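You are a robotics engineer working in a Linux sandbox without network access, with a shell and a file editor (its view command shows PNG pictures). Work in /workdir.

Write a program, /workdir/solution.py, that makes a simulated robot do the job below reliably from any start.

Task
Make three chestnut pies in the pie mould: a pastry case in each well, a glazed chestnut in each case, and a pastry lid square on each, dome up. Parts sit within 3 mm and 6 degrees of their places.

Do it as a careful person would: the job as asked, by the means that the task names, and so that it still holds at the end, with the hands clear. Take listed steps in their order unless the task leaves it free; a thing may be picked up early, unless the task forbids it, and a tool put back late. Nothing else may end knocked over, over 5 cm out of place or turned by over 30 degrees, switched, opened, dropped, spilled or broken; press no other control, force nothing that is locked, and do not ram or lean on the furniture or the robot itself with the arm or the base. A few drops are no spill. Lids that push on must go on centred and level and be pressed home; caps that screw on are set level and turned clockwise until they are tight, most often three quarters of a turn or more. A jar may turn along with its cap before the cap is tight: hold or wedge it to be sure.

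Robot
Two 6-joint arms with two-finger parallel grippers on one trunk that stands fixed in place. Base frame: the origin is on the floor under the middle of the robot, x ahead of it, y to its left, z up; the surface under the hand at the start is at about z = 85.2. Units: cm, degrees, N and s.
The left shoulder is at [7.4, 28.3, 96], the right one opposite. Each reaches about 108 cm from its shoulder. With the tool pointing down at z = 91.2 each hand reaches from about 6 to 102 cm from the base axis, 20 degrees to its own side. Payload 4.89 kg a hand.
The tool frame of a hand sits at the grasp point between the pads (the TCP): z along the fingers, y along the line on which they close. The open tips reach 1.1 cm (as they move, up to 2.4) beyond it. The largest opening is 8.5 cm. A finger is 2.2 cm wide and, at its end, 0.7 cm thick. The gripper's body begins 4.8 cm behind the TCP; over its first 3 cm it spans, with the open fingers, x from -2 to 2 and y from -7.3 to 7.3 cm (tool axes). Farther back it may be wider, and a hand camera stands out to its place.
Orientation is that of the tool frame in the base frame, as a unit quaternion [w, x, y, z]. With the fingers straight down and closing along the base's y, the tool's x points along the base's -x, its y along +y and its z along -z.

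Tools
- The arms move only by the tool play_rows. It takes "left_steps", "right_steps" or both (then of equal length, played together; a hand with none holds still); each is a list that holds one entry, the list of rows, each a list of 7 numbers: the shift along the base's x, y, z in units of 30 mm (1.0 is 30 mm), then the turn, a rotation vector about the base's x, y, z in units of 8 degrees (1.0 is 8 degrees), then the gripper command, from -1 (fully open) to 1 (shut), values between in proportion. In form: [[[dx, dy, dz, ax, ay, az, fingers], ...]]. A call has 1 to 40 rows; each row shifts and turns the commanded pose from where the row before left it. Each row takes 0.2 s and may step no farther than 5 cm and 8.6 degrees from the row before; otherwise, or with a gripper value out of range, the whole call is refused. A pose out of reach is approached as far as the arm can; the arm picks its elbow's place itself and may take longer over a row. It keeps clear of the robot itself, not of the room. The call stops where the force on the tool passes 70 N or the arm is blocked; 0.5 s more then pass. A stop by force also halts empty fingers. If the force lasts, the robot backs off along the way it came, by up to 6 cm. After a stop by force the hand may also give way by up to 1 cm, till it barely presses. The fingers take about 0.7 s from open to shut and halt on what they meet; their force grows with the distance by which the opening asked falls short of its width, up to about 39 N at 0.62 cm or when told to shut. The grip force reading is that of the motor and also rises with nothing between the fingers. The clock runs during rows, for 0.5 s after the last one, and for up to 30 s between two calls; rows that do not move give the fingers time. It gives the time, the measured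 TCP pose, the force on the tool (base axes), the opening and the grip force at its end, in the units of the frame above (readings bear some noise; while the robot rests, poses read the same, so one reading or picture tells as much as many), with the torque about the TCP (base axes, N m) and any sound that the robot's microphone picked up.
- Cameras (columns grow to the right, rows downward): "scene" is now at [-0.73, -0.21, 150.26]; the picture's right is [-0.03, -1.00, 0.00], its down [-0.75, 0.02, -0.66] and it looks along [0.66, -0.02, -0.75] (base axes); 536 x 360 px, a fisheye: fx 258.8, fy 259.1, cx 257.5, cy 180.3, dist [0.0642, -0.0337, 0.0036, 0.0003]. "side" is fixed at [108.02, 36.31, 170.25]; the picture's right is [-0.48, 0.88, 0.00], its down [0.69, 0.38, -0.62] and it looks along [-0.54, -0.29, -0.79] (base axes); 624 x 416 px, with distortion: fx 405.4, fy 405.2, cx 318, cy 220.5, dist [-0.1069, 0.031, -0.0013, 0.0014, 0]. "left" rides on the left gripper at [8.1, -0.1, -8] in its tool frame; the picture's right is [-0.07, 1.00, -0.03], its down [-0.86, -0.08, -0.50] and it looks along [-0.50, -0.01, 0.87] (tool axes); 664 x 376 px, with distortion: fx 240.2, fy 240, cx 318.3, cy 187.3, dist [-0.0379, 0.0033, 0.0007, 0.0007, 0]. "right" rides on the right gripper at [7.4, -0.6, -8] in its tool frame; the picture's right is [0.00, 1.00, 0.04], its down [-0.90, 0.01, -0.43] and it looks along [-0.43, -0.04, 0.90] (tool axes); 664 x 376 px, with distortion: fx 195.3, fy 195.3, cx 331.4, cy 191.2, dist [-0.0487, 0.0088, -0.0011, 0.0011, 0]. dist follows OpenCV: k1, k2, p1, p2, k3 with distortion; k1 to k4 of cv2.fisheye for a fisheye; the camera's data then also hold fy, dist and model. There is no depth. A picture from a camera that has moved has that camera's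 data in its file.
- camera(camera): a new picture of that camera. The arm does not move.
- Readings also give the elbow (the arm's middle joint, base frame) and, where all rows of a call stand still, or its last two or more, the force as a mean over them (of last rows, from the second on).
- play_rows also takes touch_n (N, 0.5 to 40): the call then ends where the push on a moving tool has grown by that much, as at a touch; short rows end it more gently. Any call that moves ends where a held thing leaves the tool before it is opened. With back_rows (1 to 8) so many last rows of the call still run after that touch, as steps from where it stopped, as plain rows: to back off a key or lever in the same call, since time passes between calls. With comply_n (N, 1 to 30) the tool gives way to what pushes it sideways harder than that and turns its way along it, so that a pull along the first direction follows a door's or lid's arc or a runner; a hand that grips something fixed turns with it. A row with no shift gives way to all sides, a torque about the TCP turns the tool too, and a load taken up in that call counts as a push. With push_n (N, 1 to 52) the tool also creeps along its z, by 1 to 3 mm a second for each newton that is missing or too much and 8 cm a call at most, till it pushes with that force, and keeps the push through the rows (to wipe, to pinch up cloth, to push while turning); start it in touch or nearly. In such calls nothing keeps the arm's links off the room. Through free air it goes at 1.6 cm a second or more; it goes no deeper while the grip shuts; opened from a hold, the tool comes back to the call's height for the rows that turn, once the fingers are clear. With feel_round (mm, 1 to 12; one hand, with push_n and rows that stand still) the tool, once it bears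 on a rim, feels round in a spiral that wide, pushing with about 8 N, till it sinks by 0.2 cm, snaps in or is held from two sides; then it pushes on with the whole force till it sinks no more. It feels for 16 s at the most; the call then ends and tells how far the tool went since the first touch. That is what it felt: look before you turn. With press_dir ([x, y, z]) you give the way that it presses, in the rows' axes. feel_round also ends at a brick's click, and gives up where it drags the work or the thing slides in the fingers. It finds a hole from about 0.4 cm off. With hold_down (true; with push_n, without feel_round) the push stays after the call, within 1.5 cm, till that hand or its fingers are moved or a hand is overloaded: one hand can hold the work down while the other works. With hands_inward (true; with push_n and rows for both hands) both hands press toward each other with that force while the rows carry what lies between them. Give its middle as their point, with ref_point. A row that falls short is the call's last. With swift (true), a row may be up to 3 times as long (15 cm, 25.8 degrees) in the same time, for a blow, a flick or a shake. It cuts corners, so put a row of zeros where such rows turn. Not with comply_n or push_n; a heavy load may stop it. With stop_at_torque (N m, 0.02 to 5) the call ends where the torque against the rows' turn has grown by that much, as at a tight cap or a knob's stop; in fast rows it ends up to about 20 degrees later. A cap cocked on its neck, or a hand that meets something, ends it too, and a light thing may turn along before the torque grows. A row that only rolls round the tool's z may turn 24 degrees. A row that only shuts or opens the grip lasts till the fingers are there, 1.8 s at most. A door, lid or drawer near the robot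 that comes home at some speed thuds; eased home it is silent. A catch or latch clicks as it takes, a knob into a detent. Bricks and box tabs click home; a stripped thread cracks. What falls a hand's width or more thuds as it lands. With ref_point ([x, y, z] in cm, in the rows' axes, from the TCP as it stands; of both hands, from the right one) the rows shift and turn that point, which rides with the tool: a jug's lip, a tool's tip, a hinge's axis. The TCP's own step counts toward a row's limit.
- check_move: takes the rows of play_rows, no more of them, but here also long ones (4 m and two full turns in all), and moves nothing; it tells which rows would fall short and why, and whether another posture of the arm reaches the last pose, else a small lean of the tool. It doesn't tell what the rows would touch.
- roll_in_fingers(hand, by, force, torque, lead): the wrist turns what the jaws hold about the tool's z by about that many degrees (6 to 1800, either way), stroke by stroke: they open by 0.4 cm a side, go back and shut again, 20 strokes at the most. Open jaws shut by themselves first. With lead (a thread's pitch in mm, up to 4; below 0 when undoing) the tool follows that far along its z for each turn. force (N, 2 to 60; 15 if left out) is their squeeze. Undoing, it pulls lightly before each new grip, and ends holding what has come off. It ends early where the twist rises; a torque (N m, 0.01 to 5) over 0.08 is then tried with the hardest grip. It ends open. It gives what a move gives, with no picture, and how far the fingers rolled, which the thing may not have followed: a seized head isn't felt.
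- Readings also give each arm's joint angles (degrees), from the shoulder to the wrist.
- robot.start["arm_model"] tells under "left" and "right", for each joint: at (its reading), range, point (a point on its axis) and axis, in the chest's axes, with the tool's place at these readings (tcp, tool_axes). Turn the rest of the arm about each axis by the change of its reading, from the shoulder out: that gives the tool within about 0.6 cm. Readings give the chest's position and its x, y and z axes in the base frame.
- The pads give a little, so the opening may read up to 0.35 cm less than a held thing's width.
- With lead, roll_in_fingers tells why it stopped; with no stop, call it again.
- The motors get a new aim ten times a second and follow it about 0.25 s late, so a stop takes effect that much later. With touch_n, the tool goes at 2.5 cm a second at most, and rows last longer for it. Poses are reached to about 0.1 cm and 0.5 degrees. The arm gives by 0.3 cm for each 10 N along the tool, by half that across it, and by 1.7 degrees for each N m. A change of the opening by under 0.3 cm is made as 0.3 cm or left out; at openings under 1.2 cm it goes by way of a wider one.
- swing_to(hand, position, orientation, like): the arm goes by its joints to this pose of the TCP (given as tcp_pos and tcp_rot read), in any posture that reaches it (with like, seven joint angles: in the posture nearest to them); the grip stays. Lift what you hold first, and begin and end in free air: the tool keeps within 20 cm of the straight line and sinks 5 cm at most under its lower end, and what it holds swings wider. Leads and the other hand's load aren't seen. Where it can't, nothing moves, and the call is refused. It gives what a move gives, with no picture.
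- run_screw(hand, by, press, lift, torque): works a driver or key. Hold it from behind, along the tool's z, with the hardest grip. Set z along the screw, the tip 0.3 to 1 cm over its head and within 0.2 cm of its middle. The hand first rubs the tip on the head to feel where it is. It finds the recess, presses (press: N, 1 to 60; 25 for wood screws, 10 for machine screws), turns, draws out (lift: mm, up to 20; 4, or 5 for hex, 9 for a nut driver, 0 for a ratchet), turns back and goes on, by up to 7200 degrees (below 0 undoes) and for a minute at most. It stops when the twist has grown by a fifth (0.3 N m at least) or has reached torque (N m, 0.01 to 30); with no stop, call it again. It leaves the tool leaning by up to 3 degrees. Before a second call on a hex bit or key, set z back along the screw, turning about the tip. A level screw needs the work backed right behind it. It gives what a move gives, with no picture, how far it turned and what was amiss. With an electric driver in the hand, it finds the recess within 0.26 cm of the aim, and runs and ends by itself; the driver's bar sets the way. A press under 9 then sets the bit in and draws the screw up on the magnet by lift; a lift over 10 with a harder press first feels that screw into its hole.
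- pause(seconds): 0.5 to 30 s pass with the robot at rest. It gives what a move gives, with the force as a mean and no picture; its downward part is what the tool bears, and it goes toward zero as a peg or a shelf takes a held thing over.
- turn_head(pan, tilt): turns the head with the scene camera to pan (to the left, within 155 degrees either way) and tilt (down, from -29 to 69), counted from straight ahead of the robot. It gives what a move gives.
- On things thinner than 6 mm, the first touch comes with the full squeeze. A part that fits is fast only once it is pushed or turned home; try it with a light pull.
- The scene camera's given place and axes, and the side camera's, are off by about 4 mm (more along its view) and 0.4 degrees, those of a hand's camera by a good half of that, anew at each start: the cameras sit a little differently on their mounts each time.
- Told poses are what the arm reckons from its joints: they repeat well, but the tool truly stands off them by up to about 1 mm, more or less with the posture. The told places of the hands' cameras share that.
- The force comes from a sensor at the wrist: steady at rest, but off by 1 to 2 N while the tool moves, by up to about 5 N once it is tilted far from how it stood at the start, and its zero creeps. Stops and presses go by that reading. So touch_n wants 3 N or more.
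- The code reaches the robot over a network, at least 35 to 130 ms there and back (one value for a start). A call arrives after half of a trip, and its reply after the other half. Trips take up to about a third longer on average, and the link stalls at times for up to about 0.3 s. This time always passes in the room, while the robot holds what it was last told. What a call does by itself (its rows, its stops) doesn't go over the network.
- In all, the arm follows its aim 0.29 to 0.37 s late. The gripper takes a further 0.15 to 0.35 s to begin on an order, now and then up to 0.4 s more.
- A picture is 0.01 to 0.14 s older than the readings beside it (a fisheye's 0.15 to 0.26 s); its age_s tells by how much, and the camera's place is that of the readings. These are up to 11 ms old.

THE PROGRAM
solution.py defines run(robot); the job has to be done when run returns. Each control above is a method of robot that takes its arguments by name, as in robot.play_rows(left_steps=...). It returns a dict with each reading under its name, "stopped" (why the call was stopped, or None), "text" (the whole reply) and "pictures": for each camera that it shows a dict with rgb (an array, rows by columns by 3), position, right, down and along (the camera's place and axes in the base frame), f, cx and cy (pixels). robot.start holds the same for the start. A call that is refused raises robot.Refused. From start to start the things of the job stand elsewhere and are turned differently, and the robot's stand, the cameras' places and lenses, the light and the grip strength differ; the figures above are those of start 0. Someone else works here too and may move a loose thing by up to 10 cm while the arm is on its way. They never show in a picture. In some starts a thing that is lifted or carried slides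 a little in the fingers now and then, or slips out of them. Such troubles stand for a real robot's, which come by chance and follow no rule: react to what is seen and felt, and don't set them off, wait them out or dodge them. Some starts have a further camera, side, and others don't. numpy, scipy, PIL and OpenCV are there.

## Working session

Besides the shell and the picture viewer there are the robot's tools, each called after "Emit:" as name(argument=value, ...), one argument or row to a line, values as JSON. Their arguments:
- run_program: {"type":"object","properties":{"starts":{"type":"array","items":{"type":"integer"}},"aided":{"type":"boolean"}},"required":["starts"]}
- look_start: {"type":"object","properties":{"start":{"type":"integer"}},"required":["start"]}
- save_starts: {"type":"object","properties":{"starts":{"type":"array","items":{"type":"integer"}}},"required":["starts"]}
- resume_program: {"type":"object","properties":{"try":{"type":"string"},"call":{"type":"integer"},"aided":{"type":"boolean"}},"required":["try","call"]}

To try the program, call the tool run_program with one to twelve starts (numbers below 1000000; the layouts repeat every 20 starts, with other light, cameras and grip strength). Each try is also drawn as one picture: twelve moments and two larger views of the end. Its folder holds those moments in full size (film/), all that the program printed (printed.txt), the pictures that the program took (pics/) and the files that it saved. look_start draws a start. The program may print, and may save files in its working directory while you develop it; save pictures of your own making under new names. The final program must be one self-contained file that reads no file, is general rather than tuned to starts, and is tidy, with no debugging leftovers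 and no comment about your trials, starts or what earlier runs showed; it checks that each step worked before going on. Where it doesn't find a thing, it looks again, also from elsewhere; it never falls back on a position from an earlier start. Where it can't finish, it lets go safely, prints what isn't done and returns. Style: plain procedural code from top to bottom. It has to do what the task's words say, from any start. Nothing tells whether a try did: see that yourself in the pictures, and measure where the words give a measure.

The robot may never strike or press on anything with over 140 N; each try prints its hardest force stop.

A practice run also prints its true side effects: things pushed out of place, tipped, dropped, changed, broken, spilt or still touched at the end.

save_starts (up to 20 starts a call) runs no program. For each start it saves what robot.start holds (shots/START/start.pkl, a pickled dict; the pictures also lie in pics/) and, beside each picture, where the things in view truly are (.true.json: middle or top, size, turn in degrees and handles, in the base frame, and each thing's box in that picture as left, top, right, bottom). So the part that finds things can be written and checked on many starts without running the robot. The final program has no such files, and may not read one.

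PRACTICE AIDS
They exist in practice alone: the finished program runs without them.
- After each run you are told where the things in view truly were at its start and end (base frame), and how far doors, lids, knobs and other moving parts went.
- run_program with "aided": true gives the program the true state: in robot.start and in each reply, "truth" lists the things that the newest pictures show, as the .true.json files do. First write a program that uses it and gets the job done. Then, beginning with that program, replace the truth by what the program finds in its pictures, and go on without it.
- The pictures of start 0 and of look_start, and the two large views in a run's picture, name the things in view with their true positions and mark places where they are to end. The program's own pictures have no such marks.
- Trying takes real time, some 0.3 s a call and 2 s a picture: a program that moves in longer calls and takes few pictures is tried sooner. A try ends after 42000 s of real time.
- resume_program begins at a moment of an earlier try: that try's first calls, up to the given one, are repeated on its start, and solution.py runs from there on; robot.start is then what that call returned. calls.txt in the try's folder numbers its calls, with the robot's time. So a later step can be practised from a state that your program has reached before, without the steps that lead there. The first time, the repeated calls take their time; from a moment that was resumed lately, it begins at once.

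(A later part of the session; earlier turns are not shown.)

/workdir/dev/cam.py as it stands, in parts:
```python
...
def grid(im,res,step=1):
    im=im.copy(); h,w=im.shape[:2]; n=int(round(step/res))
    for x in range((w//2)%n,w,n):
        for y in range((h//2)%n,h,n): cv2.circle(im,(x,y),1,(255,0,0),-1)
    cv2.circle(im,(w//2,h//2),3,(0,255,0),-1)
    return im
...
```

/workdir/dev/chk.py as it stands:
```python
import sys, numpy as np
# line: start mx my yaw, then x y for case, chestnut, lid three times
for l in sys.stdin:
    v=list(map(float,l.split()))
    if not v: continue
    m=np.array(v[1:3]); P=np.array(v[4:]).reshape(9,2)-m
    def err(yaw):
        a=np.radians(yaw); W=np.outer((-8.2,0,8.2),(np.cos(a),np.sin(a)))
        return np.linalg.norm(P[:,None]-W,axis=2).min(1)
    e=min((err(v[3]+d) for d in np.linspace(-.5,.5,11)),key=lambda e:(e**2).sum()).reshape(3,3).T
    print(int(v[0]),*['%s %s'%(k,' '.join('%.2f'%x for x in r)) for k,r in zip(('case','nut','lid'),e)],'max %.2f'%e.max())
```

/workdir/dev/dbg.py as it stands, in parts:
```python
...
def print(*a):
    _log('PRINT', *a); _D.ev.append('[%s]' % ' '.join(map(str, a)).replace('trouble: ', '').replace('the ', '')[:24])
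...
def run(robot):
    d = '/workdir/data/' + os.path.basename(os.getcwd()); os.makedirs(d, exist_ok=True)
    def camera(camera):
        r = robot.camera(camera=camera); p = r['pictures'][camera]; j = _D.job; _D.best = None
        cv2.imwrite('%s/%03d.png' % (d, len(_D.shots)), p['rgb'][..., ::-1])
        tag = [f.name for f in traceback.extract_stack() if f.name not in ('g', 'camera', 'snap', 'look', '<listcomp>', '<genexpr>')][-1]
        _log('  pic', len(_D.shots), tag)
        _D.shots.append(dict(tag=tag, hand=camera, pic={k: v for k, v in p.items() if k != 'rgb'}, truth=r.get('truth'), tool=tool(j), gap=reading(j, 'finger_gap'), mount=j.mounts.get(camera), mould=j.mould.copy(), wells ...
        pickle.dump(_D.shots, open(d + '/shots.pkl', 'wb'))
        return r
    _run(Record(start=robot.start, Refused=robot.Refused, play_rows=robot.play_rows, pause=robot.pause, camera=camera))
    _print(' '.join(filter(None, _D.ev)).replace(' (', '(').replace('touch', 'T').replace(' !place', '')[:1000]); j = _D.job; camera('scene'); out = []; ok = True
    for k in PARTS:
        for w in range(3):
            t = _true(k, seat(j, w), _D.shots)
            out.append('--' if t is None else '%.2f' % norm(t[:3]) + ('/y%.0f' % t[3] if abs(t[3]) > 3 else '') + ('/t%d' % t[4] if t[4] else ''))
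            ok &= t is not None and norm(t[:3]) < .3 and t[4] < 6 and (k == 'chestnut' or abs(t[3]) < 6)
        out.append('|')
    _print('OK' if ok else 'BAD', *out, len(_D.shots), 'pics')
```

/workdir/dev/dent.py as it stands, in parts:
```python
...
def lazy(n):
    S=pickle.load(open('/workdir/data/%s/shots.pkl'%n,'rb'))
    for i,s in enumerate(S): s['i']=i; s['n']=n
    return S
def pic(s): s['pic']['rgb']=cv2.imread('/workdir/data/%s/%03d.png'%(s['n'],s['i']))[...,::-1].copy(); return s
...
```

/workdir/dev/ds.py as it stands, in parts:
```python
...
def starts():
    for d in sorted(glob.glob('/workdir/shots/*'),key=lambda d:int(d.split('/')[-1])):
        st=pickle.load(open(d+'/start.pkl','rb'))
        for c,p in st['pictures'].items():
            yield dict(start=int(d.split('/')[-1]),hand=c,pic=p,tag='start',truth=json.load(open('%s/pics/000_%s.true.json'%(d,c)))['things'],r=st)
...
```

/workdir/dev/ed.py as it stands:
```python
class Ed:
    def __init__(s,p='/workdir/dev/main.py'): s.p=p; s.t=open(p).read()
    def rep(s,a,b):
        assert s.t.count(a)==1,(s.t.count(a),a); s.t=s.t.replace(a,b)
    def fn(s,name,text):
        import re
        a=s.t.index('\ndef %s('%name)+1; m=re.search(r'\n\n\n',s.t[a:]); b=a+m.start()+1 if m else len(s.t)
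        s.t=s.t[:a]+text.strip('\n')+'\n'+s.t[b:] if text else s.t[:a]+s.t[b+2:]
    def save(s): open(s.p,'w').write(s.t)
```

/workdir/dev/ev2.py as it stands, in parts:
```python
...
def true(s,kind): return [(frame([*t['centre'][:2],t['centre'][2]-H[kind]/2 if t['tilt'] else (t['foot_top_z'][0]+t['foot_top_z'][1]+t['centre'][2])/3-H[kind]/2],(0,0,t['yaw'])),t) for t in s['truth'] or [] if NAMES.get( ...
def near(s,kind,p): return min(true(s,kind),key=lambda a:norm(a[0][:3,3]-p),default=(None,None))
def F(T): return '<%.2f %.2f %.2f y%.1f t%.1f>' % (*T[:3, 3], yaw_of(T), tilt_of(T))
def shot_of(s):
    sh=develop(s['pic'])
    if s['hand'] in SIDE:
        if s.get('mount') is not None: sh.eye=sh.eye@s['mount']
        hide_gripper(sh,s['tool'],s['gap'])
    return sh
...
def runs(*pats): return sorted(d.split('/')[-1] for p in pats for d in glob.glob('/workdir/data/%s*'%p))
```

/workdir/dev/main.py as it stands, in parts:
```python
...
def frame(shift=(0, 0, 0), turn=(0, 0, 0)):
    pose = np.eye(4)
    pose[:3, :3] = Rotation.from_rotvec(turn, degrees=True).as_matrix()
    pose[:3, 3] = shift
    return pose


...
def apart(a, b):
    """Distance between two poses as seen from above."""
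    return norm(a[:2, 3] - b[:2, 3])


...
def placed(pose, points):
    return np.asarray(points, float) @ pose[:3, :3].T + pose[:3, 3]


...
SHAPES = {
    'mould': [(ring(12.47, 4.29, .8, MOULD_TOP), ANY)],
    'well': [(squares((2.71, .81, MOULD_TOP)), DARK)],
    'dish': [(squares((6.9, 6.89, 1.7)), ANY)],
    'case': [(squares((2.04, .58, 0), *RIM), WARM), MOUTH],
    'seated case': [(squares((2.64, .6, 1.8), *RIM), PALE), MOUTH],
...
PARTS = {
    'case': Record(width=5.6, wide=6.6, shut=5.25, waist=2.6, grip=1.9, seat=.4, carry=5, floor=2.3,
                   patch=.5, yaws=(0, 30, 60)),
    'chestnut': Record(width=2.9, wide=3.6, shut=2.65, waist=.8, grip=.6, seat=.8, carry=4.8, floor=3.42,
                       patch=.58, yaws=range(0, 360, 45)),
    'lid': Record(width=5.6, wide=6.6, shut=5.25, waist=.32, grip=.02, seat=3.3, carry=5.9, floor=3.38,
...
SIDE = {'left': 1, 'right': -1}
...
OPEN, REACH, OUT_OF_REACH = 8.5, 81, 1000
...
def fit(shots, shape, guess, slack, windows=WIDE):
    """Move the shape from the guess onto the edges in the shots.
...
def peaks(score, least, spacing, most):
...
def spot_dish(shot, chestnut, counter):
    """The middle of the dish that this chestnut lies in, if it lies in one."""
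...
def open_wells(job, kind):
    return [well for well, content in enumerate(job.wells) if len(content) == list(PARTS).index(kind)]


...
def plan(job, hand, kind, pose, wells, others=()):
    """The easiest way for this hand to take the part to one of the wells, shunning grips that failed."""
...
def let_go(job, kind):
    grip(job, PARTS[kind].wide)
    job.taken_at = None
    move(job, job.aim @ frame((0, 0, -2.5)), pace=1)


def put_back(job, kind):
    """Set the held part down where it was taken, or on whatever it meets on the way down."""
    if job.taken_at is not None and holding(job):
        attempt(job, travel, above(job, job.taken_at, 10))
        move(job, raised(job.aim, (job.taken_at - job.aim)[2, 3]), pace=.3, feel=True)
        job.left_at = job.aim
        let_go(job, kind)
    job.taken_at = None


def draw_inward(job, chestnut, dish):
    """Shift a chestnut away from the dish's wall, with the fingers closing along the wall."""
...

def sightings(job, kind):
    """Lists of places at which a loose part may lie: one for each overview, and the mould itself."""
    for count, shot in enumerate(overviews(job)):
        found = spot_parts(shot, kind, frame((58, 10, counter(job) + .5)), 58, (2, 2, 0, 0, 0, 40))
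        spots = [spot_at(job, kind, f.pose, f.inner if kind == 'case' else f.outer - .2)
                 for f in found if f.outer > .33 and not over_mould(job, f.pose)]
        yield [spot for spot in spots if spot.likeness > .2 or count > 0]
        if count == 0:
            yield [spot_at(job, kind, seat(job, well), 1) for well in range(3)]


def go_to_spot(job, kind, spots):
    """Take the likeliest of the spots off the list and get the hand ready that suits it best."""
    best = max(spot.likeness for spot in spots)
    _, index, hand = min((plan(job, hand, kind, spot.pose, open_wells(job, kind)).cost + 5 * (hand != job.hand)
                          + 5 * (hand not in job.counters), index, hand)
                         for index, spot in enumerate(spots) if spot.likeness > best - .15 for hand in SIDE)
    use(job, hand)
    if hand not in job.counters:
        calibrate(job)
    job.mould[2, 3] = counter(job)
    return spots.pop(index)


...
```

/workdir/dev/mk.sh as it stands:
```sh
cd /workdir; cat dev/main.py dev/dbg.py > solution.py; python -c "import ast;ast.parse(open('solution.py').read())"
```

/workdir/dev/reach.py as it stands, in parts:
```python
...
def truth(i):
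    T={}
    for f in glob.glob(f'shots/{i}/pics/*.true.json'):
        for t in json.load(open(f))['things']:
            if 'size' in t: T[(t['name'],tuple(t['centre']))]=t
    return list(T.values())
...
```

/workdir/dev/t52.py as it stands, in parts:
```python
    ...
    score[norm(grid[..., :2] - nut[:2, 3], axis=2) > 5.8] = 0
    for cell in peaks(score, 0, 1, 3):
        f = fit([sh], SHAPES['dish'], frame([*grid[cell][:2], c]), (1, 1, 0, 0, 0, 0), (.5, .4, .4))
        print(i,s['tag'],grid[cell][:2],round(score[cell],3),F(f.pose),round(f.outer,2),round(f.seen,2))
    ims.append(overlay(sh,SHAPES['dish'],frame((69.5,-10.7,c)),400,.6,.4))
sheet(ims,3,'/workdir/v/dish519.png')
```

View /workdir/v/dish519.png

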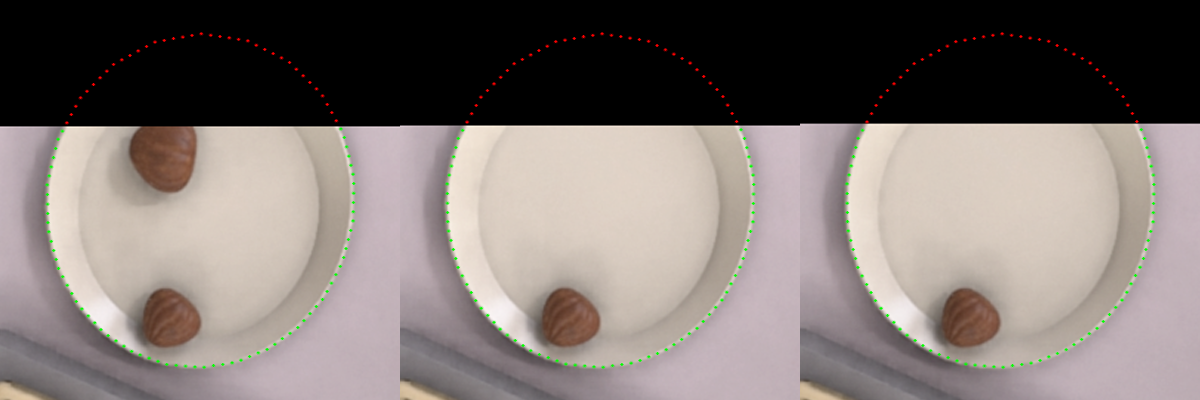

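```bash
cd /workdir/dev; python3 - <<'E'
from ed import *
e=Ed()
e.rep("""    for cell in peaks(score, 0, 1, 3):
        found = fit([shot], SHAPES['dish'], frame([*grid[cell][:2], counter]), (1, 1, 0, 0, 0, 0), (.5, .4, .4))
        if found.outer > .5:
            return found.pose
    return None
""","""    fits = [fit([shot], SHAPES['dish'], frame([*grid[cell][:2], counter]), (1, 1, 0, 0, 0, 0), (.5, .4, .4))
            for cell in peaks(score, 0, 1, 30)]
    found = max(fits, key=quality, default=None)
    return found.pose if found and found.outer > .5 else None
""")
e.rep("""        yield [spot for spot in spots if spot.likeness > .2 or count > 0]
""","""        yield [spot for spot in spots if (spot.likeness > .2 or count > 0)
               and best_hand(job, kind, spot)[0] < OUT_OF_REACH]
""")
e.rep("""def sightings(job, kind):""",'''def best_hand(job, kind, spot):
    """The cost of fetching a part from this spot, and the hand for it."""
    return min((plan(job, hand, kind, spot.pose, open_wells(job, kind)).cost
                + 5 * (hand != job.hand) + 5 * (hand not in job.counters), hand) for hand in SIDE)


def sightings(job, kind):''')
e.rep("""    _, index, hand = min((plan(job, hand, kind, spot.pose, open_wells(job, kind)).cost + 5 * (hand != job.hand)
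                          + 5 * (hand not in job.counters), index, hand)
                         for index, spot in enumerate(spots) if spot.likeness > best - .15 for hand in SIDE)
""","""    _, hand, index = min((*best_hand(job, kind, spot), index)
                         for index, spot in enumerate(spots) if spot.likeness > best - .15)
""")
e.save()
E
cat > t53.py <<'E'
from dent import *
import time
ok=0;O=[]
for n in runs('02','03','04'):
    try: S=lazy(n)
    except Exception: continue
    for s in S[:-1]:
        if s['tag']!='bring' or S[s['i']+1]['tag']!='pick' or not s['truth'] or 'wells' not in s: continue
        p=S[s['i']+1]['tool'][:3,3]; T,t=near(s,'chestnut',p)
        if t is None or norm(T[:2,3]-p[:2])>2: continue
        D=true(s,'dish'); inside=bool(D) and apart(D[0][0],T)<6
        t0=time.time(); d=spot_dish(shot_of(pic(s)),T,s['mould'][2,3])
        if (d is None)==inside or (inside and apart(d,D[0][0])>.4): print(n,s['i'],inside,None if d is None else F(d),F(D[0][0]) if D else None)
        else: ok+=1; O.append(inside)
print(ok,sum(O),time.time()-t0)
E
python3 t53.py; cat reach.py | head -30
```

```text
164 164 0.08497476577758789
import pickle, json, glob, numpy as np
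def truth(i):
    T={}
    for f in glob.glob(f'shots/{i}/pics/*.true.json'):
        for t in json.load(open(f))['things']:
            if 'size' in t: T[(t['name'],tuple(t['centre']))]=t
    return list(T.values())
if __name__=='__main__':
  d=lambda p:(np.hypot(p[0]-6,p[1]-42),np.hypot(p[0]-6,p[1]+42))
  for i in list(range(20))+[20,21,26,39,59,119]:
    T=truth(i); m=[t for t in T if t['name']=='pie mould'][0]
    a=np.radians(m['yaw']); W=[np.array(m['centre'][:2])+8*k*np.array([np.cos(a),np.sin(a)]) for k in (-1,0,1)]
    f=lambda ps:' '.join('%.0f/%.0f'%d(p) for p in ps)
    print(i,'W',f(W),*[' | '+n[-4:]+' '+f([t['centre'] for t in T if t['name']==n]) for n in ('pastry case','glazed chestnut','pastry lid')], m['centre'],m['yaw'], list(pickle.load(open(f'shots/{i}/start.pkl','rb'))['pictures'])[3:])
```

```bash
cd /workdir/dev; cat > t54.py <<'E'
from dent import *
import time
N=0;fp=0
for n in runs('031','033','042','043'):
    S=lazy(n)
    for s in S[:-1]:
        if s['tag']!='bring' or not s['truth']: continue
        p=placed(s['tool'],(2.3,0,13)); D=true(s,'dish'); T=frame([*p[:2],s['mould'][2,3]])
        if D and apart(D[0][0],T)<8: continue
        d=spot_dish(shot_of(pic(s)),T,s['mould'][2,3]); N+=1
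        if d is not None:
            fp+=1; f=fit([shot_of(s)],SHAPES['dish'],d,np.zeros(6),[.4]); print(n,s['i'],F(d),'%.2f %.2f'%(f.outer,f.seen))
print(N,fp)
S=lazy('045_start519')
for i in (27,36,38): print(F(spot_dish(shot_of(pic(S[i])),frame((74.28,-11.11,85.35)),84.91)))
# reach margins of the true parts
seen=set(); out=[]
for s in starts():
    if s['start']>19 or s['start'] in seen: continue
    import reach, os; os.chdir('/workdir'); s['truth']=reach.truth(s['start']); seen.add(s['start'])
    M=true(s,'mould')[0][0]; worst=0
    for k in PARTS:
        for T,_ in true(s,k):
            for w in range(3):
                job=Record(mould=M,wells=[{},{},{}],counters={},hand='left')
                worst=max(worst,min(plan(job,h,k,T,[w]).cost for h in SIDE))
    out.append('%d:%.0f'%(s['start'],worst))
print(*out)
E
python3 t54.py
```

```text
031_start418 12 <62.37 33.85 84.07 y0.0 t0.0> 0.59 1.00
031_start418 18 <62.49 32.67 84.07 y-0.0 t0.0> 0.57 1.00
031_start418 59 <61.47 26.28 84.07 y0.0 t0.0> 0.63 1.00
031_start418 121 <62.95 34.58 84.07 y0.0 t0.0> 0.59 1.00
031_start418 130 <61.69 22.39 84.07 y0.0 t0.0> 0.56 1.00
031_start418 131 <62.47 32.17 84.07 y0.0 t0.0> 0.58 1.00
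031_start418 132 <63.07 35.58 84.07 y-0.0 t0.0> 0.52 1.00
031_start418 244 <61.32 25.42 84.07 y0.0 t0.0> 0.53 1.00
031_start418 245 <61.13 27.24 84.07 y0.0 t0.0> 0.60 1.00
031_start418 246 <62.30 32.68 84.07 y-0.0 t0.0> 0.56 1.00
033_start415 106 <63.72 -22.83 85.73 y0.0 t0.0> 0.52 1.00
033_start415 108 <75.36 -9.92 85.73 y-0.0 t0.0> 0.55 1.00
033_start415 123 <69.61 -16.65 85.73 y-0.0 t0.0> 0.49 1.00
033_start415 127 <75.84 -10.13 85.73 y0.0 t0.0> 0.51 1.00
033_start416 23 <69.22 2.37 85.89 y0.0 t0.0> 0.51 1.00
033_start416 62 <66.23 -5.95 85.89 y-0.0 t0.0> 0.54 1.00
033_start416 106 <65.28 -6.22 85.89 y-0.0 t0.0> 0.51 1.00
033_start418 28 <61.36 25.90 84.07 y0.0 t0.0> 0.54 0.98
033_start418 57 <62.44 33.98 84.07 y0.0 t0.0> 0.64 1.00
033_start418 116 <61.01 25.31 84.07 y-0.0 t0.0> 0.60 1.00
033_start418 127 <61.92 32.36 84.07 y-0.0 t0.0> 0.62 1.00
033_start418 132 <62.45 33.52 84.07 y-0.0 t0.0> 0.63 1.00
033_start418 137 <61.79 32.37 84.07 y-0.0 t0.0> 0.66 1.00
033_start418 142 <60.93 26.12 84.07 y-0.0 t0.0> 0.53 1.00
033_start418 150 <61.00 23.96 84.07 y0.0 t0.0> 0.56 1.00
033_start418 152 <62.52 35.18 84.07 y0.0 t0.0> 0.58 1.00
033_start418 154 <62.52 34.42 84.07 y0.0 t0.0> 0.59 1.00
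042_start411 14 <58.72 -15.13 83.94 y-0.0 t0.0> 0.55 0.78
043_start417 34 <70.41 -6.20 84.28 y0.0 t0.0> 0.54 1.00
043_start417 151 <67.43 -19.93 84.28 y-0.0 t0.0> 0.50 1.00
043_start419 101 <89.22 3.31 84.90 y-0.0 t0.0> 0.53 1.00
303 31
<69.55 -10.73 84.91 y0.0 t0.0>
<69.55 -10.73 84.91 y0.0 t0.0>
<69.57 -10.74 84.91 y0.0 t0.0>Traceback (most recent call last):
  File "/workdir/dev/t54.py", line 26, in <module>
    worst=max(worst,min(plan(job,h,k,T,[w]).cost for h in SIDE))
                    ~~~^^^^^^^^^^^^^^^^^^^^^^^^^^^^^^^^^^^^^^^^
  File "/workdir/dev/t54.py", line 26, in <genexpr>
    worst=max(worst,min(plan(job,h,k,T,[w]).cost for h in SIDE))
                        ~~~~^^^^^^^^^^^^^^^
  File "/workdir/dev/main.py", line 619, in plan
    cost += 15 * failures_of(job, take)
                 ~~~~~~~~~~~^^^^^^^^^^^
  File "/workdir/dev/main.py", line 625, in failures_of
    return sum(apart(hand, failed) < 1.5 and abs(hand[:3, 1] @ failed[:3, 1]) > .93 for failed in job.failed_grips)
                                                                                                  ^^^^^^^^^^^^^^^^
AttributeError: 'types.SimpleNamespace' object has no attribute 'failed_grips'
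```

```bash
cd /workdir/dev; sed -i "s/else: ok+=1; O.append(inside)/else: ok+=1; O.append(fit([shot_of(s)],SHAPES['dish'],d,np.zeros(6),[.4]).outer)/; s/print(ok,sum(O),time.time()-t0)/print(ok,np.sort(O)[:25])/" t53.py; python3 t53.py; sed -i "s/counters={},hand='left')/counters={},hand='left',failed_grips=[])/; s/for n in runs('031','033','042','043')/for n in []/" t54.py; python3 t54.py | tail -1
```

```text
164 [0.83 0.84 0.86 0.87 0.87 0.88 0.88 0.89 0.89 0.9  0.9  0.9  0.9  0.9  0.9  0.9  0.91 0.91 0.91 0.91 0.91 0.91 0.91 0.91 0.91]
0:1 1:4 2:0 3:1 4:0 5:0 6:1 7:0 8:0 9:3 10:1 11:0 12:0 13:1 14:1 15:2 16:1 17:4 18:1 19:11
```

```bash
cd /workdir/dev; python3 - <<'E'
from ed import *
e=Ed()
e.rep("if found and found.outer > .5 else None","if found and found.outer > .72 else None")
e.rep("""        job.left_at = job.aim
        let_go(job, kind)
    job.taken_at = None
""","""        job.left_at = job.aim
        let_go(job, kind)
    elif job.taken_at is not None:
        print(f'trouble: a {kind} slipped out of the fingers')
    job.taken_at = None
""")
e.save()
E
sed -i "s/    _print('OK' if ok else 'BAD', \*out, len(_D.shots), 'pics')/    if _D.shots[-1]['truth']: _print('OK' if ok else 'BAD', *out, len(_D.shots), 'pics')/" dbg.py; sh mk.sh; awk 'length>120' main.py
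```

```text
(no output)
```

Emit:
run_program(
  starts=[600,601,602,603,604,605,606,607,608,609],
)

```text
start 600: the program ran to its end; ended at 509 s after 313 calls; force stops 0; side effects: none; picture: runs/046_start600/film.png
truly, at the start (base frame, cm): pie mould middle [61.5, -2.7, 86.3], turned 35.0 degrees; pastry case middle [79.7, 35.4, 86.7], turned -47.0 degrees; glazed chestnut middle [52.4, 9.7, 86.8], turned 168.0 degrees; pastry lid middle [77.1, 16.1, 86.7], turned 85.0 degrees; pastry case middle [61.2, 16.4, 86.7], turned 159.0 degrees; glazed chestnut middle [51.1, 16.3, 86.8], turned 10.0 degrees; pastry lid middle [39.0, -8.6, 86.7], turned 106.0 degrees; pastry case middle [35.5, -0.9, 87.3], turned 52.0 degrees; glazed chestnut middle [46.2, 13.3, 86.8], turned -117.0 degrees; pastry lid middle [41.4, -18.1, 86.7], turned 159.0 degrees; green board middle [40.1, -8.9, 85.5], turned 21.0 degrees; blue board middle [71.1, 22.1, 85.5], turned 50.0 degrees; shallow chestnut dish middle [49.4, 12.3, 86.0], turned 28.0 degrees; small pan support middle [84.8, -11.9, 87.9], turned 75.0 degrees; large pan support middle [84.3, -34.0, 87.9], turned 18.0 degrees
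truly, at the end (base frame, cm): pie mould middle [61.5, -2.7, 86.3], turned 35.0 degrees; pastry case middle [61.5, -2.7, 87.1], turned -145.0 degrees; glazed chestnut middle [61.5, -2.7, 87.1], turned -146.0 degrees; pastry lid middle [54.8, -7.3, 89.4], turned 34.0 degrees; pastry case middle [54.7, -7.3, 87.1], turned 125.0 degrees; glazed chestnut middle [54.6, -7.3, 87.1], turned 43.0 degrees; pastry lid middle [61.5, -2.7, 89.4], turned 124.0 degrees; pastry case middle [68.3, 1.9, 87.1], turned 35.0 degrees; glazed chestnut middle [68.2, 1.9, 87.1], turned -145.0 degrees; pastry lid middle [68.3, 2.0, 89.4], turned 124.0 degrees
truly, parts that move: scale power button slides from 0 (shut) to 2 (open) mm: -0 at the start, -0 to -0 on the way, -0 at the end; scale tare button slides from 0 (shut) to 2 (open) mm: -0 at the start, -0 to -0 on the way, -0 at the end
M ca C F ca ca / ch D ch N N ch N N ch D ch N / li li li /

start 601: the program ran to its end; ended at 516 s after 305 calls; force stops 0; side effects: none; picture: runs/046_start601/film.png
truly, at the start (base frame, cm): pie mould middle [71.3, -10.0, 86.5], turned -132.0 degrees; pastry case middle [74.4, 30.5, 87.3], turned 53.0 degrees; glazed chestnut middle [62.4, 5.6, 87.0], turned 79.0 degrees; pastry lid middle [75.8, 21.8, 86.9], turned 26.0 degrees; pastry case middle [87.0, 22.7, 87.2], turned -105.0 degrees; glazed chestnut middle [58.9, 7.8, 87.0], turned 48.0 degrees; pastry lid middle [54.8, -25.5, 86.9], turned 149.0 degrees; pastry case middle [81.9, 14.2, 87.5], turned 87.0 degrees; glazed chestnut middle [56.2, 2.2, 87.0], turned -124.0 degrees; pastry lid middle [88.8, 10.9, 86.9], turned -24.0 degrees; shallow chestnut dish middle [58.4, 5.2, 86.3], turned 62.0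 degrees; blue board middle [51.2, -18.2, 85.7], turned 19.0 degrees; green board middle [82.1, 16.7, 85.7], turned 39.0 degrees
truly, at the end (base frame, cm): pie mould middle [71.3, -10.0, 86.5], turned -132.0 degrees; pastry case middle [65.8, -16.0, 87.3], turned 47.0 degrees; glazed chestnut middle [71.3, -10.0, 87.3], turned 46.0 degrees; pastry lid middle [65.7, -16.0, 89.6], turned -42.0 degrees; pastry case middle [71.3, -9.8, 87.3], turned -132.0 degrees; glazed chestnut middle [65.7, -16.1, 87.3], turned 48.0 degrees; pastry lid middle [76.8, -3.9, 89.6], turned 138.0 degrees; pastry case middle [76.8, -3.9, 87.3], turned 48.0 degrees; glazed chestnut middle [76.7, -4.1, 87.3], turned -142.0 degrees; pastry lid middle [71.3, -9.9, 89.6], turned -42.0 degrees
truly, parts that move: scale power button slides from 0 (shut) to 2 (open) mm: -0 at the start, -0 to -0 on the way, -0 at the end; scale tare button slides from 0 (shut) to 2 (open) mm: -0 at the start, -0 to -0 on the way, -0 at the end
M ca C F ca ca / ch ch D ch N T N ch D ch / li li li A /

start 602: the program ran to its end; ended at 576 s after 356 calls; force stops 0; side effects: none; picture: runs/046_start602/film.png
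truly, at the start (base frame, cm): pie mould middle [59.7, -1.5, 85.7], turned -113.0 degrees; pastry case middle [57.3, 31.5, 86.7], turned 43.0 degrees; glazed chestnut middle [50.0, 11.3, 86.2], turned 84.0 degrees; pastry lid middle [73.4, 21.5, 86.1], turned 73.0 degrees; pastry case middle [68.2, 30.4, 86.7], turned 71.0 degrees; glazed chestnut middle [46.4, 16.2, 86.2], turned 154.0 degrees; pastry lid middle [44.5, -12.2, 86.1], turned 173.0 degrees; pastry case middle [36.4, -9.5, 86.7], turned 30.0 degrees; glazed chestnut middle [45.6, 11.0, 86.2], turned 178.0 degrees; pastry lid middle [51.8, -20.4, 86.1], turned -89.0 degrees; green board middle [43.6, -12.9, 84.9], turned 51.0 degrees; blue board middle [67.6, 29.2, 84.9], turned 53.0 degrees; shallow chestnut dish middle [47.6, 14.9, 85.5], turned 69.0 degrees; small pan support middle [86.6, -3.3, 87.3], turned 51.0 degrees; large pan support middle [89.7, -25.5, 87.3], turned 29.0 degrees
truly, at the end (base frame, cm): pie mould middle [59.7, -1.5, 85.7], turned -113.0 degrees; pastry case middle [59.8, -1.4, 86.5], turned 67.0 degrees; glazed chestnut middle [59.8, -1.6, 86.5], turned 58.0 degrees; pastry lid middle [56.5, -9.1, 88.8], turned 67.0 degrees; pastry case middle [56.6, -9.1, 86.5], turned 67.0 degrees; glazed chestnut middle [56.6, -9.0, 86.5], turned 67.0 degrees; pastry lid middle [62.9, 6.1, 88.8], turned 158.0 degrees; pastry case middle [62.9, 6.1, 86.5], turned 68.0 degrees; glazed chestnut middle [62.8, 6.0, 86.5], turned -102.0 degrees; pastry lid middle [59.7, -1.5, 88.8], turned -22.0 degrees
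truly, parts that move: scale power button slides from 0 (shut) to 2 (open) mm: -0 at the start, -0 to -0 on the way, -0 at the end; scale tare button slides from 0 (shut) to 2 (open) mm: -0 at the start, -0 to -0 on the way, -0 at the end
M ca C F ca ca slip [a case slipped out of fi] !check ca S(t21) U(c0 l0 r0) ca / ch N ch D ch N N ch D ch N / li li li /

start 603: the program ran to its end; ended at 529 s after 313 calls; force stops 0; side effects: none; picture: runs/046_start603/film.png
truly, at the start (base frame, cm): pie mould middle [69.1, -5.7, 87.1], turned 43.0 degrees; pastry case middle [69.6, 27.9, 88.0], turned 55.0 degrees; glazed chestnut middle [55.7, -2.2, 87.5], turned -118.0 degrees; pastry lid middle [46.7, -14.2, 87.5], turned 118.0 degrees; pastry case middle [53.3, -21.2, 88.0], turned -102.0 degrees; glazed chestnut middle [53.2, 2.7, 87.5], turned 172.0 degrees; pastry lid middle [64.7, 22.1, 87.5], turned 145.0 degrees; pastry case middle [82.8, 15.2, 88.0], turned 118.0 degrees; glazed chestnut middle [50.8, -1.3, 87.5], turned 43.0 degrees; pastry lid middle [40.9, -5.6, 87.5], turned -42.0 degrees; green board middle [45.6, -15.0, 86.3], turned 38.0 degrees; shallow chestnut dish middle [53.8, -1.3, 86.8], turned 49.0 degrees; blue board middle [75.0, 19.8, 86.3], turned 55.0 degrees; large pan support middle [92.5, -35.2, 88.6], turned 77.0 degrees; small pan support middle [95.1, -15.7, 88.7], turned 34.0 degrees
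truly, at the end (base frame, cm): pie mould middle [69.1, -5.7, 87.1], turned 43.0 degrees; pastry case middle [63.0, -11.3, 87.8], turned 42.0 degrees; glazed chestnut middle [69.0, -5.8, 87.8], turned -138.0 degrees; pastry lid middle [75.1, -0.2, 90.2], turned 133.0 degrees; pastry case middle [69.1, -5.8, 87.8], turned -138.0 degrees; glazed chestnut middle [63.0, -11.2, 87.8], turned -136.0 degrees; pastry lid middle [63.0, -11.2, 90.2], turned 133.0 degrees; pastry case middle [75.1, -0.1, 87.8], turned 43.0 degrees; glazed chestnut middle [75.2, -0.1, 87.8], turned 29.0 degrees; pastry lid middle [69.0, -5.7, 90.2], turned -47.0 degrees
truly, parts that move: scale power button slides from 0 (shut) to 2 (open) mm: -0 at the start, -0 to -0 on the way, -0 at the end; scale tare button slides from 0 (shut) to 2 (open) mm: -0 at the start, -0 to -0 on the way, -0 at the end
M ca C F ca ca / ch N N ch D ch N N N ch D ch / li li li /

start 604: the program ran to its end; ended at 498 s after 299 calls; force stops 0; side effects: none; picture: runs/046_start604/film.png
truly, at the start (base frame, cm): pie mould middle [61.2, -6.3, 86.3], turned 50.0 degrees; pastry case middle [61.4, 27.2, 87.3], turned -148.0 degrees; glazed chestnut middle [53.1, 2.9, 86.8], turned -115.0 degrees; pastry lid middle [29.7, -11.9, 86.7], turned -26.0 degrees; pastry case middle [76.4, 29.1, 86.7], turned -105.0 degrees; glazed chestnut middle [51.0, 8.0, 86.8], turned 135.0 degrees; pastry lid middle [37.2, -15.8, 86.7], turned 159.0 degrees; pastry case middle [73.3, 13.3, 87.3], turned -143.0 degrees; glazed chestnut middle [48.4, 3.2, 86.8], turned 97.0 degrees; pastry lid middle [44.9, -23.5, 86.7], turned -40.0 degrees; green board middle [38.0, -16.5, 85.5], turned 51.0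 degrees; small pan support middle [84.6, -16.4, 87.9], turned 50.0 degrees; blue board middle [67.7, 18.1, 85.5], turned 51.0 degrees; large pan support middle [87.8, -35.3, 87.9], turned 27.0 degrees; shallow chestnut dish middle [50.5, 3.7, 86.1], turned 42.0 degrees
truly, at the end (base frame, cm): pie mould middle [61.2, -6.3, 86.3], turned 50.0 degrees; pastry case middle [61.2, -6.4, 87.1], turned 140.0 degrees; glazed chestnut middle [55.8, -12.5, 87.1], turned -145.0 degrees; pastry lid middle [55.8, -12.6, 89.4], turned -40.0 degrees; pastry case middle [55.9, -12.7, 87.1], turned -130.0 degrees; glazed chestnut middle [66.5, -0.1, 87.1], turned 52.0 degrees; pastry lid middle [61.2, -6.3, 89.4], turned 140.0 degrees; pastry case middle [66.6, -0.1, 87.1], turned -130.0 degrees; glazed chestnut middle [61.2, -6.4, 87.1], turned 46.0 degrees; pastry lid middle [66.6, -0.1, 89.4], turned -40.0 degrees
truly, parts that move: scale power button slides from 0 (shut) to 2 (open) mm: -0 at the start, -0 to -0 on the way, -0 at the end; scale tare button slides from 0 (shut) to 2 (open) mm: -0 at the start, -0 to -0 on the way, -0 at the end
M ca C F ca ca / ch D ch ch N N ch N N / N li li li /

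start 605: the program ran to its end; ended at 461 s after 285 calls; force stops 0; side effects: none; picture: runs/046_start605/film.png
truly, at the start (base frame, cm): pie mould middle [59.0, -3.2, 85.5], turned 78.0 degrees; pastry case middle [44.4, 9.7, 85.8], turned 55.0 degrees; glazed chestnut middle [41.3, -2.8, 85.9], turned 132.0 degrees; pastry lid middle [42.4, -20.6, 85.9], turned -40.0 degrees; pastry case middle [47.3, 21.6, 86.4], turned 54.0 degrees; glazed chestnut middle [39.2, 1.9, 85.9], turned 68.0 degrees; pastry lid middle [50.8, -22.5, 85.9], turned -39.0 degrees; pastry case middle [58.6, -23.5, 86.4], turned 168.0 degrees; glazed chestnut middle [37.3, -5.0, 85.9], turned 47.0 degrees; pastry lid middle [56.2, 21.0, 85.9], turned -107.0 degrees; green board middle [50.8, -22.5, 84.7], turned 80.0 degrees; blue board middle [46.3, 21.6, 84.7], turned 87.0 degrees; kitchen scale middle [61.4, 40.4, 85.5], turned 118.0 degrees; scale power button middle [67.5, 37.9, 86.1], slid to -0.0 (shut 0.0, open 0.2); shallow chestnut dish middle [38.9, -2.5, 85.2], turned 70.0 degrees; scale tare button middle [62.3, 46.0, 86.1], slid to -0.0 (shut 0.0, open 0.2)
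truly, at the end (base frame, cm): pie mould middle [59.0, -3.2, 85.5], turned 78.0 degrees; pastry case middle [57.4, -11.2, 86.2], turned 78.0 degrees; glazed chestnut middle [57.4, -11.3, 86.2], turned 73.0 degrees; pastry lid middle [59.1, -3.3, 88.6], turned -12.0 degrees; pastry case middle [59.0, -3.3, 86.2], turned 78.0 degrees; glazed chestnut middle [60.9, 4.8, 86.2], turned 89.0 degrees; pastry lid middle [60.8, 4.7, 88.6], turned -12.0 degrees; pastry case middle [60.7, 4.7, 86.2], turned 168.0 degrees; glazed chestnut middle [59.1, -3.3, 86.2], turned 75.0 degrees; pastry lid middle [57.3, -11.3, 88.6], turned -102.0 degrees; egg wash bowl middle [60.6, 69.8, 86.7], turned 59.0 degrees; scale tare button middle [62.3, 46.0, 86.1], slid to -0.0 (shut 0.0, open 0.2); kitchen scale middle [61.4, 40.4, 85.5], turned 118.0 degrees; scale power button middle [67.5, 37.9, 86.1], slid to -0.0 (shut 0.0, open 0.2)
truly, parts that move: scale power button slides from 0 (shut) to 2 (open) mm: -0 at the start, -0 to -0 on the way, -0 at the end; scale tare button slides from 0 (shut) to 2 (open) mm: -0 at the start, -0 to -0 on the way, -0 at the end
M ca C F ca ca ca / ch D ch N ch N ch N / li li li /

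start 606: the program ran to its end; ended at 567 s after 337 calls; force stops 0; side effects: none; picture: runs/046_start606/film.png
truly, at the start (base frame, cm): pie mould middle [53.5, 31.3, 85.3], turned -99.0 degrees; pastry case middle [26.5, 54.9, 86.0], turned 121.0 degrees; glazed chestnut middle [35.8, 34.8, 85.8], turned -73.0 degrees; pastry lid middle [34.0, 8.6, 85.7], turned 21.0 degrees; pastry case middle [37.9, 55.5, 86.3], turned 123.0 degrees; glazed chestnut middle [29.2, 37.1, 85.8], turned 15.0 degrees; pastry lid middle [42.8, 8.3, 85.7], turned 119.0 degrees; pastry case middle [49.2, 55.5, 86.3], turned -102.0 degrees; glazed chestnut middle [31.5, 33.0, 85.8], turned -97.0 degrees; pastry lid middle [53.8, 7.4, 85.7], turned 2.0 degrees; green board middle [44.0, 8.0, 84.5], turned 91.0 degrees; blue board middle [42.7, 56.8, 84.5], turned 85.0 degrees; scale power button middle [57.7, 65.0, 86.0], slid to -0.0 (shut 0.0, open 0.2); kitchen scale middle [54.1, 70.5, 85.3], turned 83.0 degrees; shallow chestnut dish middle [32.3, 36.9, 85.0], turned 97.0 degrees; scale tare button middle [58.0, 74.7, 86.0], slid to -0.0 (shut 0.0, open 0.2)
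truly, at the end (base frame, cm): pie mould middle [53.5, 31.3, 85.3], turned -99.0 degrees; pastry case middle [53.5, 31.4, 86.1], turned 81.0 degrees; glazed chestnut middle [52.3, 23.5, 86.1], turned -121.0 degrees; pastry lid middle [52.3, 23.2, 88.4], turned 81.0 degrees; pastry case middle [52.3, 23.3, 86.1], turned 81.0 degrees; glazed chestnut middle [54.7, 39.3, 86.1], turned -96.0 degrees; pastry lid middle [53.6, 31.4, 88.4], turned 171.0 degrees; pastry case middle [54.8, 39.4, 86.1], turned 171.0 degrees; glazed chestnut middle [53.4, 31.3, 86.1], turned -96.0 degrees; pastry lid middle [54.8, 39.4, 88.4], turned -9.0 degrees; blue board middle [42.7, 56.8, 84.5], turned 85.0 degrees; scale power button middle [57.7, 65.0, 86.0], slid to -0.0 (shut 0.0, open 0.2); kitchen scale middle [54.1, 70.5, 85.3], turned 83.0 degrees; shallow chestnut dish middle [32.3, 36.9, 85.0], turned 97.0 degrees; scale tare button middle [58.0, 74.7, 86.0], slid to -0.0 (shut 0.0, open 0.2)
truly, parts that move: scale power button slides from 0 (shut) to 2 (open) mm: -0 at the start, -0 to -0 on the way, -0 at the end; scale tare button slides from 0 (shut) to 2 (open) mm: -0 at the start, -0 to -0 on the way, -0 at the end
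M ca C F ca ca ca S(none) ca ca ca / ch D ch N ch N N ch D ch N N / li li li /

start 607: the program ran to its end; ended at 521 s after 315 calls; force stops 0; side effects: none; picture: runs/046_start607/film.png
truly, at the start (base frame, cm): pie mould middle [62.5, -5.8, 86.2], turned 94.0 degrees; pastry case middle [38.3, 17.0, 87.2], turned -75.0 degrees; glazed chestnut middle [52.1, -11.5, 86.7], turned 35.0 degrees; pastry lid middle [47.0, -25.4, 86.6], turned 169.0 degrees; pastry case middle [52.1, 28.1, 86.6], turned 79.0 degrees; glazed chestnut middle [45.9, -12.4, 86.7], turned -109.0 degrees; pastry lid middle [56.2, -27.3, 86.6], turned 177.0 degrees; pastry case middle [64.3, -27.5, 87.2], turned -108.0 degrees; glazed chestnut middle [48.6, -16.5, 86.7], turned 55.0 degrees; pastry lid middle [60.9, 16.4, 86.6], turned 176.0 degrees; green board middle [56.7, -27.5, 85.4], turned 89.0 degrees; shallow chestnut dish middle [48.1, -13.5, 85.9], turned 108.0 degrees; blue board middle [50.3, 15.5, 85.4], turned 95.0 degrees; kitchen scale middle [67.5, 43.6, 86.2], turned 136.0 degrees
truly, at the end (base frame, cm): pie mould middle [62.5, -5.8, 86.2], turned 94.0 degrees; pastry case middle [62.6, -5.9, 87.0], turned -86.0 degrees; glazed chestnut middle [62.6, -5.9, 87.0], turned 87.0 degrees; pastry lid middle [62.5, -5.9, 89.3], turned -176.0 degrees; pastry case middle [63.1, -14.0, 87.0], turned 94.0 degrees; glazed chestnut middle [62.0, 2.3, 87.0], turned -83.0 degrees; pastry lid middle [62.0, 2.3, 89.3], turned -176.0 degrees; pastry case middle [62.0, 2.2, 87.0], turned -86.0 degrees; glazed chestnut middle [63.1, -14.0, 87.0], turned 96.0 degrees; pastry lid middle [63.0, -14.1, 89.3], turned -176.0 degrees; egg wash bowl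 middle [63.8, 68.8, 87.4], turned 41.0 degrees; scale tare button middle [66.6, 49.3, 86.9], slid to -0.0 (shut 0.0, open 0.2); kitchen scale middle [67.5, 43.6, 86.2], turned 136.0 degrees
truly, parts that move: scale tare button slides from 0 (shut) to 2 (open) mm: -0 at the start, -0 to -0 on the way, -0 at the end; scale power button slides from 0 (shut) to 2 (open) mm: -0 at the start, -0 to -0 on the way, -0 at the end
M ca C F ca ca C F / ch D ch N N ch N N ch N / li li li /

start 608: the program ran to its end; ended at 527 s after 319 calls; force stops 0; side effects: none; picture: runs/046_start608/film.png
truly, at the start (base frame, cm): pie mould middle [61.7, 1.0, 86.1], turned 49.0 degrees; pastry case middle [62.8, 32.8, 86.8], turned 122.0 degrees; glazed chestnut middle [45.7, 8.7, 86.5], turned 89.0 degrees; pastry lid middle [66.9, 28.1, 86.5], turned -140.0 degrees; pastry case middle [57.0, 21.6, 86.4], turned -35.0 degrees; glazed chestnut middle [44.4, 15.7, 86.5], turned -41.0 degrees; pastry lid middle [74.1, 23.7, 86.5], turned -51.0 degrees; pastry case middle [42.5, -16.2, 87.0], turned -72.0 degrees; glazed chestnut middle [41.9, 11.1, 86.5], turned -74.0 degrees; pastry lid middle [78.3, 14.8, 86.5], turned 165.0 degrees; blue board middle [37.3, -10.8, 85.3], turned 46.0 degrees; green board middle [73.6, 21.7, 85.3], turned 45.0 degrees; shallow chestnut dish middle [45.3, 12.4, 85.8], turned 35.0 degrees; scale power button middle [87.0, 26.8, 86.7], slid to -0.0 (shut 0.0, open 0.2); kitchen scale middle [92.6, 30.1, 86.1], turned -10.0 degrees
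truly, at the end (base frame, cm): pie mould middle [61.7, 1.0, 86.1], turned 49.0 degrees; pastry case middle [61.7, 1.0, 86.8], turned 50.0 degrees; glazed chestnut middle [61.7, 0.9, 86.8], turned 49.0 degrees; pastry lid middle [67.2, 7.2, 89.2], turned 139.0 degrees; pastry case middle [56.4, -5.3, 86.8], turned -41.0 degrees; glazed chestnut middle [56.3, -5.3, 86.8], turned -129.0 degrees; pastry lid middle [61.7, 1.0, 89.2], turned -131.0 degrees; pastry case middle [67.2, 7.1, 86.8], turned -41.0 degrees; glazed chestnut middle [67.0, 7.2, 86.8], turned -132.0 degrees; pastry lid middle [56.3, -5.2, 89.2], turned 139.0 degrees
truly, parts that move: scale power button slides from 0 (shut) to 2 (open) mm: -0 at the start, -0 to -0 on the way, -0 at the end; scale tare button slides from 0 (shut) to 2 (open) mm: -0 at the start, -0 to -0 on the way, -0 at the end
M ca C F !pick ca ca ca / ch D ch D ch N ch N N ch N T N / li li li /

start 609: the program ran to its end; ended at 502 s after 297 calls; force stops 0; side effects: none; picture: runs/046_start609/film.png
truly, at the start (base frame, cm): pie mould middle [66.4, -11.5, 85.2], turned 46.0 degrees; pastry case middle [64.3, 13.9, 85.6], turned -99.0 degrees; glazed chestnut middle [56.4, 2.4, 85.7], turned -126.0 degrees; pastry lid middle [51.9, -23.4, 85.6], turned 117.0 degrees; pastry case middle [82.9, 14.7, 86.2], turned -94.0 degrees; glazed chestnut middle [54.1, 7.5, 85.7], turned 118.0 degrees; pastry lid middle [46.5, -15.7, 85.6], turned 115.0 degrees; pastry case middle [75.4, 17.8, 86.2], turned -105.0 degrees; glazed chestnut middle [51.9, 1.6, 85.7], turned 179.0 degrees; pastry lid middle [88.1, 8.8, 85.6], turned -62.0 degrees; shallow chestnut dish middle [53.5, 3.2, 84.9],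 turned 51.0 degrees; blue board middle [46.3, -17.6, 84.4], turned 35.0 degrees; green board middle [81.9, 13.0, 84.4], turned 45.0 degrees
truly, at the end (base frame, cm): pie mould middle [66.4, -11.5, 85.2], turned 46.0 degrees; pastry case middle [60.7, -17.4, 86.0], turned -134.0 degrees; glazed chestnut middle [60.6, -17.4, 86.0], turned -136.0 degrees; pastry lid middle [72.2, -5.6, 88.3], turned 135.0 degrees; pastry case middle [72.2, -5.6, 86.0], turned -134.0 degrees; glazed chestnut middle [72.2, -5.5, 86.0], turned 30.0 degrees; pastry lid middle [66.4, -11.5, 88.3], turned 136.0 degrees; pastry case middle [66.4, -11.5, 86.0], turned -134.0 degrees; glazed chestnut middle [66.4, -11.5, 86.0], turned -135.0 degrees; pastry lid middle [60.7, -17.4, 88.3], turned -134.0 degrees
truly, parts that move: scale power button slides from 0 (shut) to 2 (open) mm: -0 at the start, -0 to -0 on the way, -0 at the end; scale tare button slides from 0 (shut) to 2 (open) mm: -0 at the start, -0 to -0 on the way, -0 at the end
M ca C F ca ca / ch N N ch D ch N ch N N / li li li /
```

```bash
cd /workdir/dev; cp main.py main_v8.py; python3 chk.py <<'E'
600 61.5 -2.7 35 61.5 -2.7 61.5 -2.7 54.8 -7.3 54.7 -7.3 54.6 -7.3 61.5 -2.7 68.3 1.9 68.2 1.9 68.3 2.0
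601 71.3 -10.0 -132 65.8 -16.0 71.3 -10.0 65.7 -16.0 71.3 -9.8 65.7 -16.1 76.8 -3.9 76.8 -3.9 76.7 -4.1 71.3 -9.9
602 59.7 -1.5 -113 59.8 -1.4 59.8 -1.6 56.5 -9.1 56.6 -9.1 56.6 -9.0 62.9 6.1 62.9 6.1 62.8 6.0 59.7 -1.5
603 69.1 -5.7 43 63.0 -11.3 69.0 -5.8 75.1 -0.2 69.1 -5.8 63.0 -11.2 63.0 -11.2 75.1 -0.1 75.2 -0.1 69.0 -5.7
604 61.2 -6.3 50 61.2 -6.4 55.8 -12.5 55.8 -12.6 55.9 -12.7 66.5 -0.1 61.2 -6.3 66.6 -0.1 61.2 -6.4 66.6 -0.1
605 59.0 -3.2 78 57.4 -11.2 57.4 -11.3 59.1 -3.3 59.0 -3.3 60.9 4.8 60.8 4.7 60.7 4.7 59.1 -3.3 57.3 -11.3
606 53.5 31.3 -99 53.5 31.4 52.3 23.5 52.3 23.2 52.3 23.3 54.7 39.3 53.6 31.4 54.8 39.4 53.4 31.3 54.8 39.4
607 62.5 -5.8 94 62.6 -5.9 62.6 -5.9 62.5 -5.9 63.1 -14.0 62.0 2.3 62.0 2.3 62.0 2.2 63.1 -14.0 63.0 -14.1
608 61.7 1.0 49 61.7 1.0 61.7 0.9 67.2 7.2 56.4 -5.3 56.3 -5.3 61.7 1.0 67.2 7.1 67.0 7.2 56.3 -5.2
609 66.4 -11.5 46 60.7 -17.4 60.6 -17.4 72.2 -5.6 72.2 -5.6 72.2 -5.5 66.4 -11.5 66.4 -11.5 66.4 -11.5 60.7 -17.4
E
grep "inspect ('chestnut\|inspect ('case\|NUDGE\|REVIEW" ../runs/046_start606/log.txt | cut -c1-140; ls ../runs | tail -3
```

```text
600 case 0.00 0.06 0.06 nut 0.00 0.15 0.07 lid 0.07 0.00 0.07 max 0.15
601 case 0.06 0.20 0.05 nut 0.00 0.08 0.20 lid 0.09 0.05 0.10 max 0.20
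602 case 0.14 0.06 0.06 nut 0.14 0.09 0.09 lid 0.06 0.06 0.00 max 0.14
603 case 0.08 0.10 0.08 nut 0.14 0.07 0.08 lid 0.06 0.07 0.10 max 0.14
604 case 0.10 0.17 0.08 nut 0.08 0.04 0.10 lid 0.10 0.00 0.08 max 0.17
605 case 0.12 0.10 0.12 nut 0.14 0.18 0.14 lid 0.14 0.14 0.08 max 0.18
606 case 0.10 0.11 0.06 nut 0.31 0.11 0.10 lid 0.04 0.14 0.06 max 0.31
607 case 0.14 0.07 0.19 nut 0.14 0.09 0.07 lid 0.10 0.09 0.12 max 0.19
608 case 0.00 0.14 0.15 nut 0.10 0.11 0.08 lid 0.12 0.00 0.02 max 0.15
609 case 0.04 0.08 0.00 nut 0.08 0.15 0.00 lid 0.08 0.00 0.04 max 0.15
118    inspect ('case', 2) <-0.07 0.10 0.40 y-0.0 t0.0>  84.55 y-98.7 t1.0> o0.99 i0.87 s1.00 TRUE None
156    inspect ('case', 1) <-0.05 -0.04 0.40 y0.4 t0.0>  84.54 y-98.3 t0.9> o0.99 i0.94 s1.00 TRUE None
192    inspect ('case', 0) <-0.01 -0.02 0.40 y0.3 t0.0>  84.54 y-98.4 t0.8> o1.00 i0.86 s1.00 TRUE None
192 REVIEW  case
193    inspect ('case', 0) <-0.01 -0.02 0.40 y0.4 t0.0>  84.53 y-98.4 t1.0> o0.99 i0.88 s1.00 TRUE None
195    inspect ('case', 1) <-0.06 -0.06 0.40 y0.5 t0.0>  84.54 y-98.3 t1.1> o0.99 i0.90 s1.00 TRUE None
197    inspect ('case', 2) <-0.07 0.08 0.40 y90.0 t0.0> 5 84.56 y-8.7 t0.9> o0.99 i0.95 s1.00 TRUE None
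260    inspect ('chestnut', 2) <-0.48 0.12 0.80 y1.0 t0.0> 84.96 y-127.9 t0.0> o0.47 i0.47 s1.00 TRUE None
260 NUDGE  2 <52.44 23.65 84.96 y-97.6 t0.0> 180 0.45
273    inspect ('chestnut', 2) <0.07 0.14 0.80 y-0.5 t0.0>  84.96 y-99.1 t0.0> o0.76 i0.76 s1.00 TRUE None
310    inspect ('chestnut', 0) <0.36 -0.15 0.80 y3.5 t0.0>  84.96 y-96.8 t0.0> o0.81 i0.81 s1.00 TRUE None
310 NUDGE  0 <54.57 39.10 84.96 y-95.2 t0.0> 0 0.36
325    inspect ('chestnut', 0) <0.12 -0.14 0.80 y3.2 t0.0> 84.96 y-127.2 t0.0> o0.53 i0.53 s1.00 TRUE None
325 NUDGE  0 <54.62 39.33 84.96 y-95.5 t0.0> 270 0.13
343    inspect ('chestnut', 0) <0.12 0.05 0.80 y-2.2 t0.0> 84.96 y-100.8 t0.0> o0.77 i0.77 s1.00 TRUE None
401    inspect ('chestnut', 1) <-0.46 0.14 0.80 y5.7 t0.0> 84.96 y-145.5 t0.0> o0.50 i0.50 s1.00 TRUE None
401 NUDGE  1 <53.73 31.76 84.96 y-93.0 t0.0> 180 0.42
416    inspect ('chestnut', 1) <0.04 0.10 0.80 y-2.9 t0.0> 84.96 y-101.6 t0.0> o0.76 i0.76 s1.00 TRUE None
416 NUDGE  1 <53.61 31.26 84.96 y-101.6 t0.0> 90 0.14
436    inspect ('chestnut', 1) <0.06 -0.02 0.80 y-6.9 t0.0> 84.96 y-105.6 t0.0> o0.75 i0.75 s1.00 TRUE None
436 REVIEW  chestnut
438    inspect ('chestnut', 0) <0.13 0.00 0.80 y-9.4 t0.0> 84.96 y-108.2 t0.0> o0.73 i0.73 s1.00 TRUE None
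440    inspect ('chestnut', 1) <0.04 0.04 0.80 y-1.6 t0.0> 84.96 y-100.3 t0.0> o0.80 i0.80 s1.00 TRUE None
442    inspect ('chestnut', 2) <0.09 0.12 0.80 y-2.7 t0.0> 84.96 y-101.4 t0.0> o0.76 i0.76 s1.00 TRUE None
554 REVIEW  lid
046_start607
046_start608
046_start609
```

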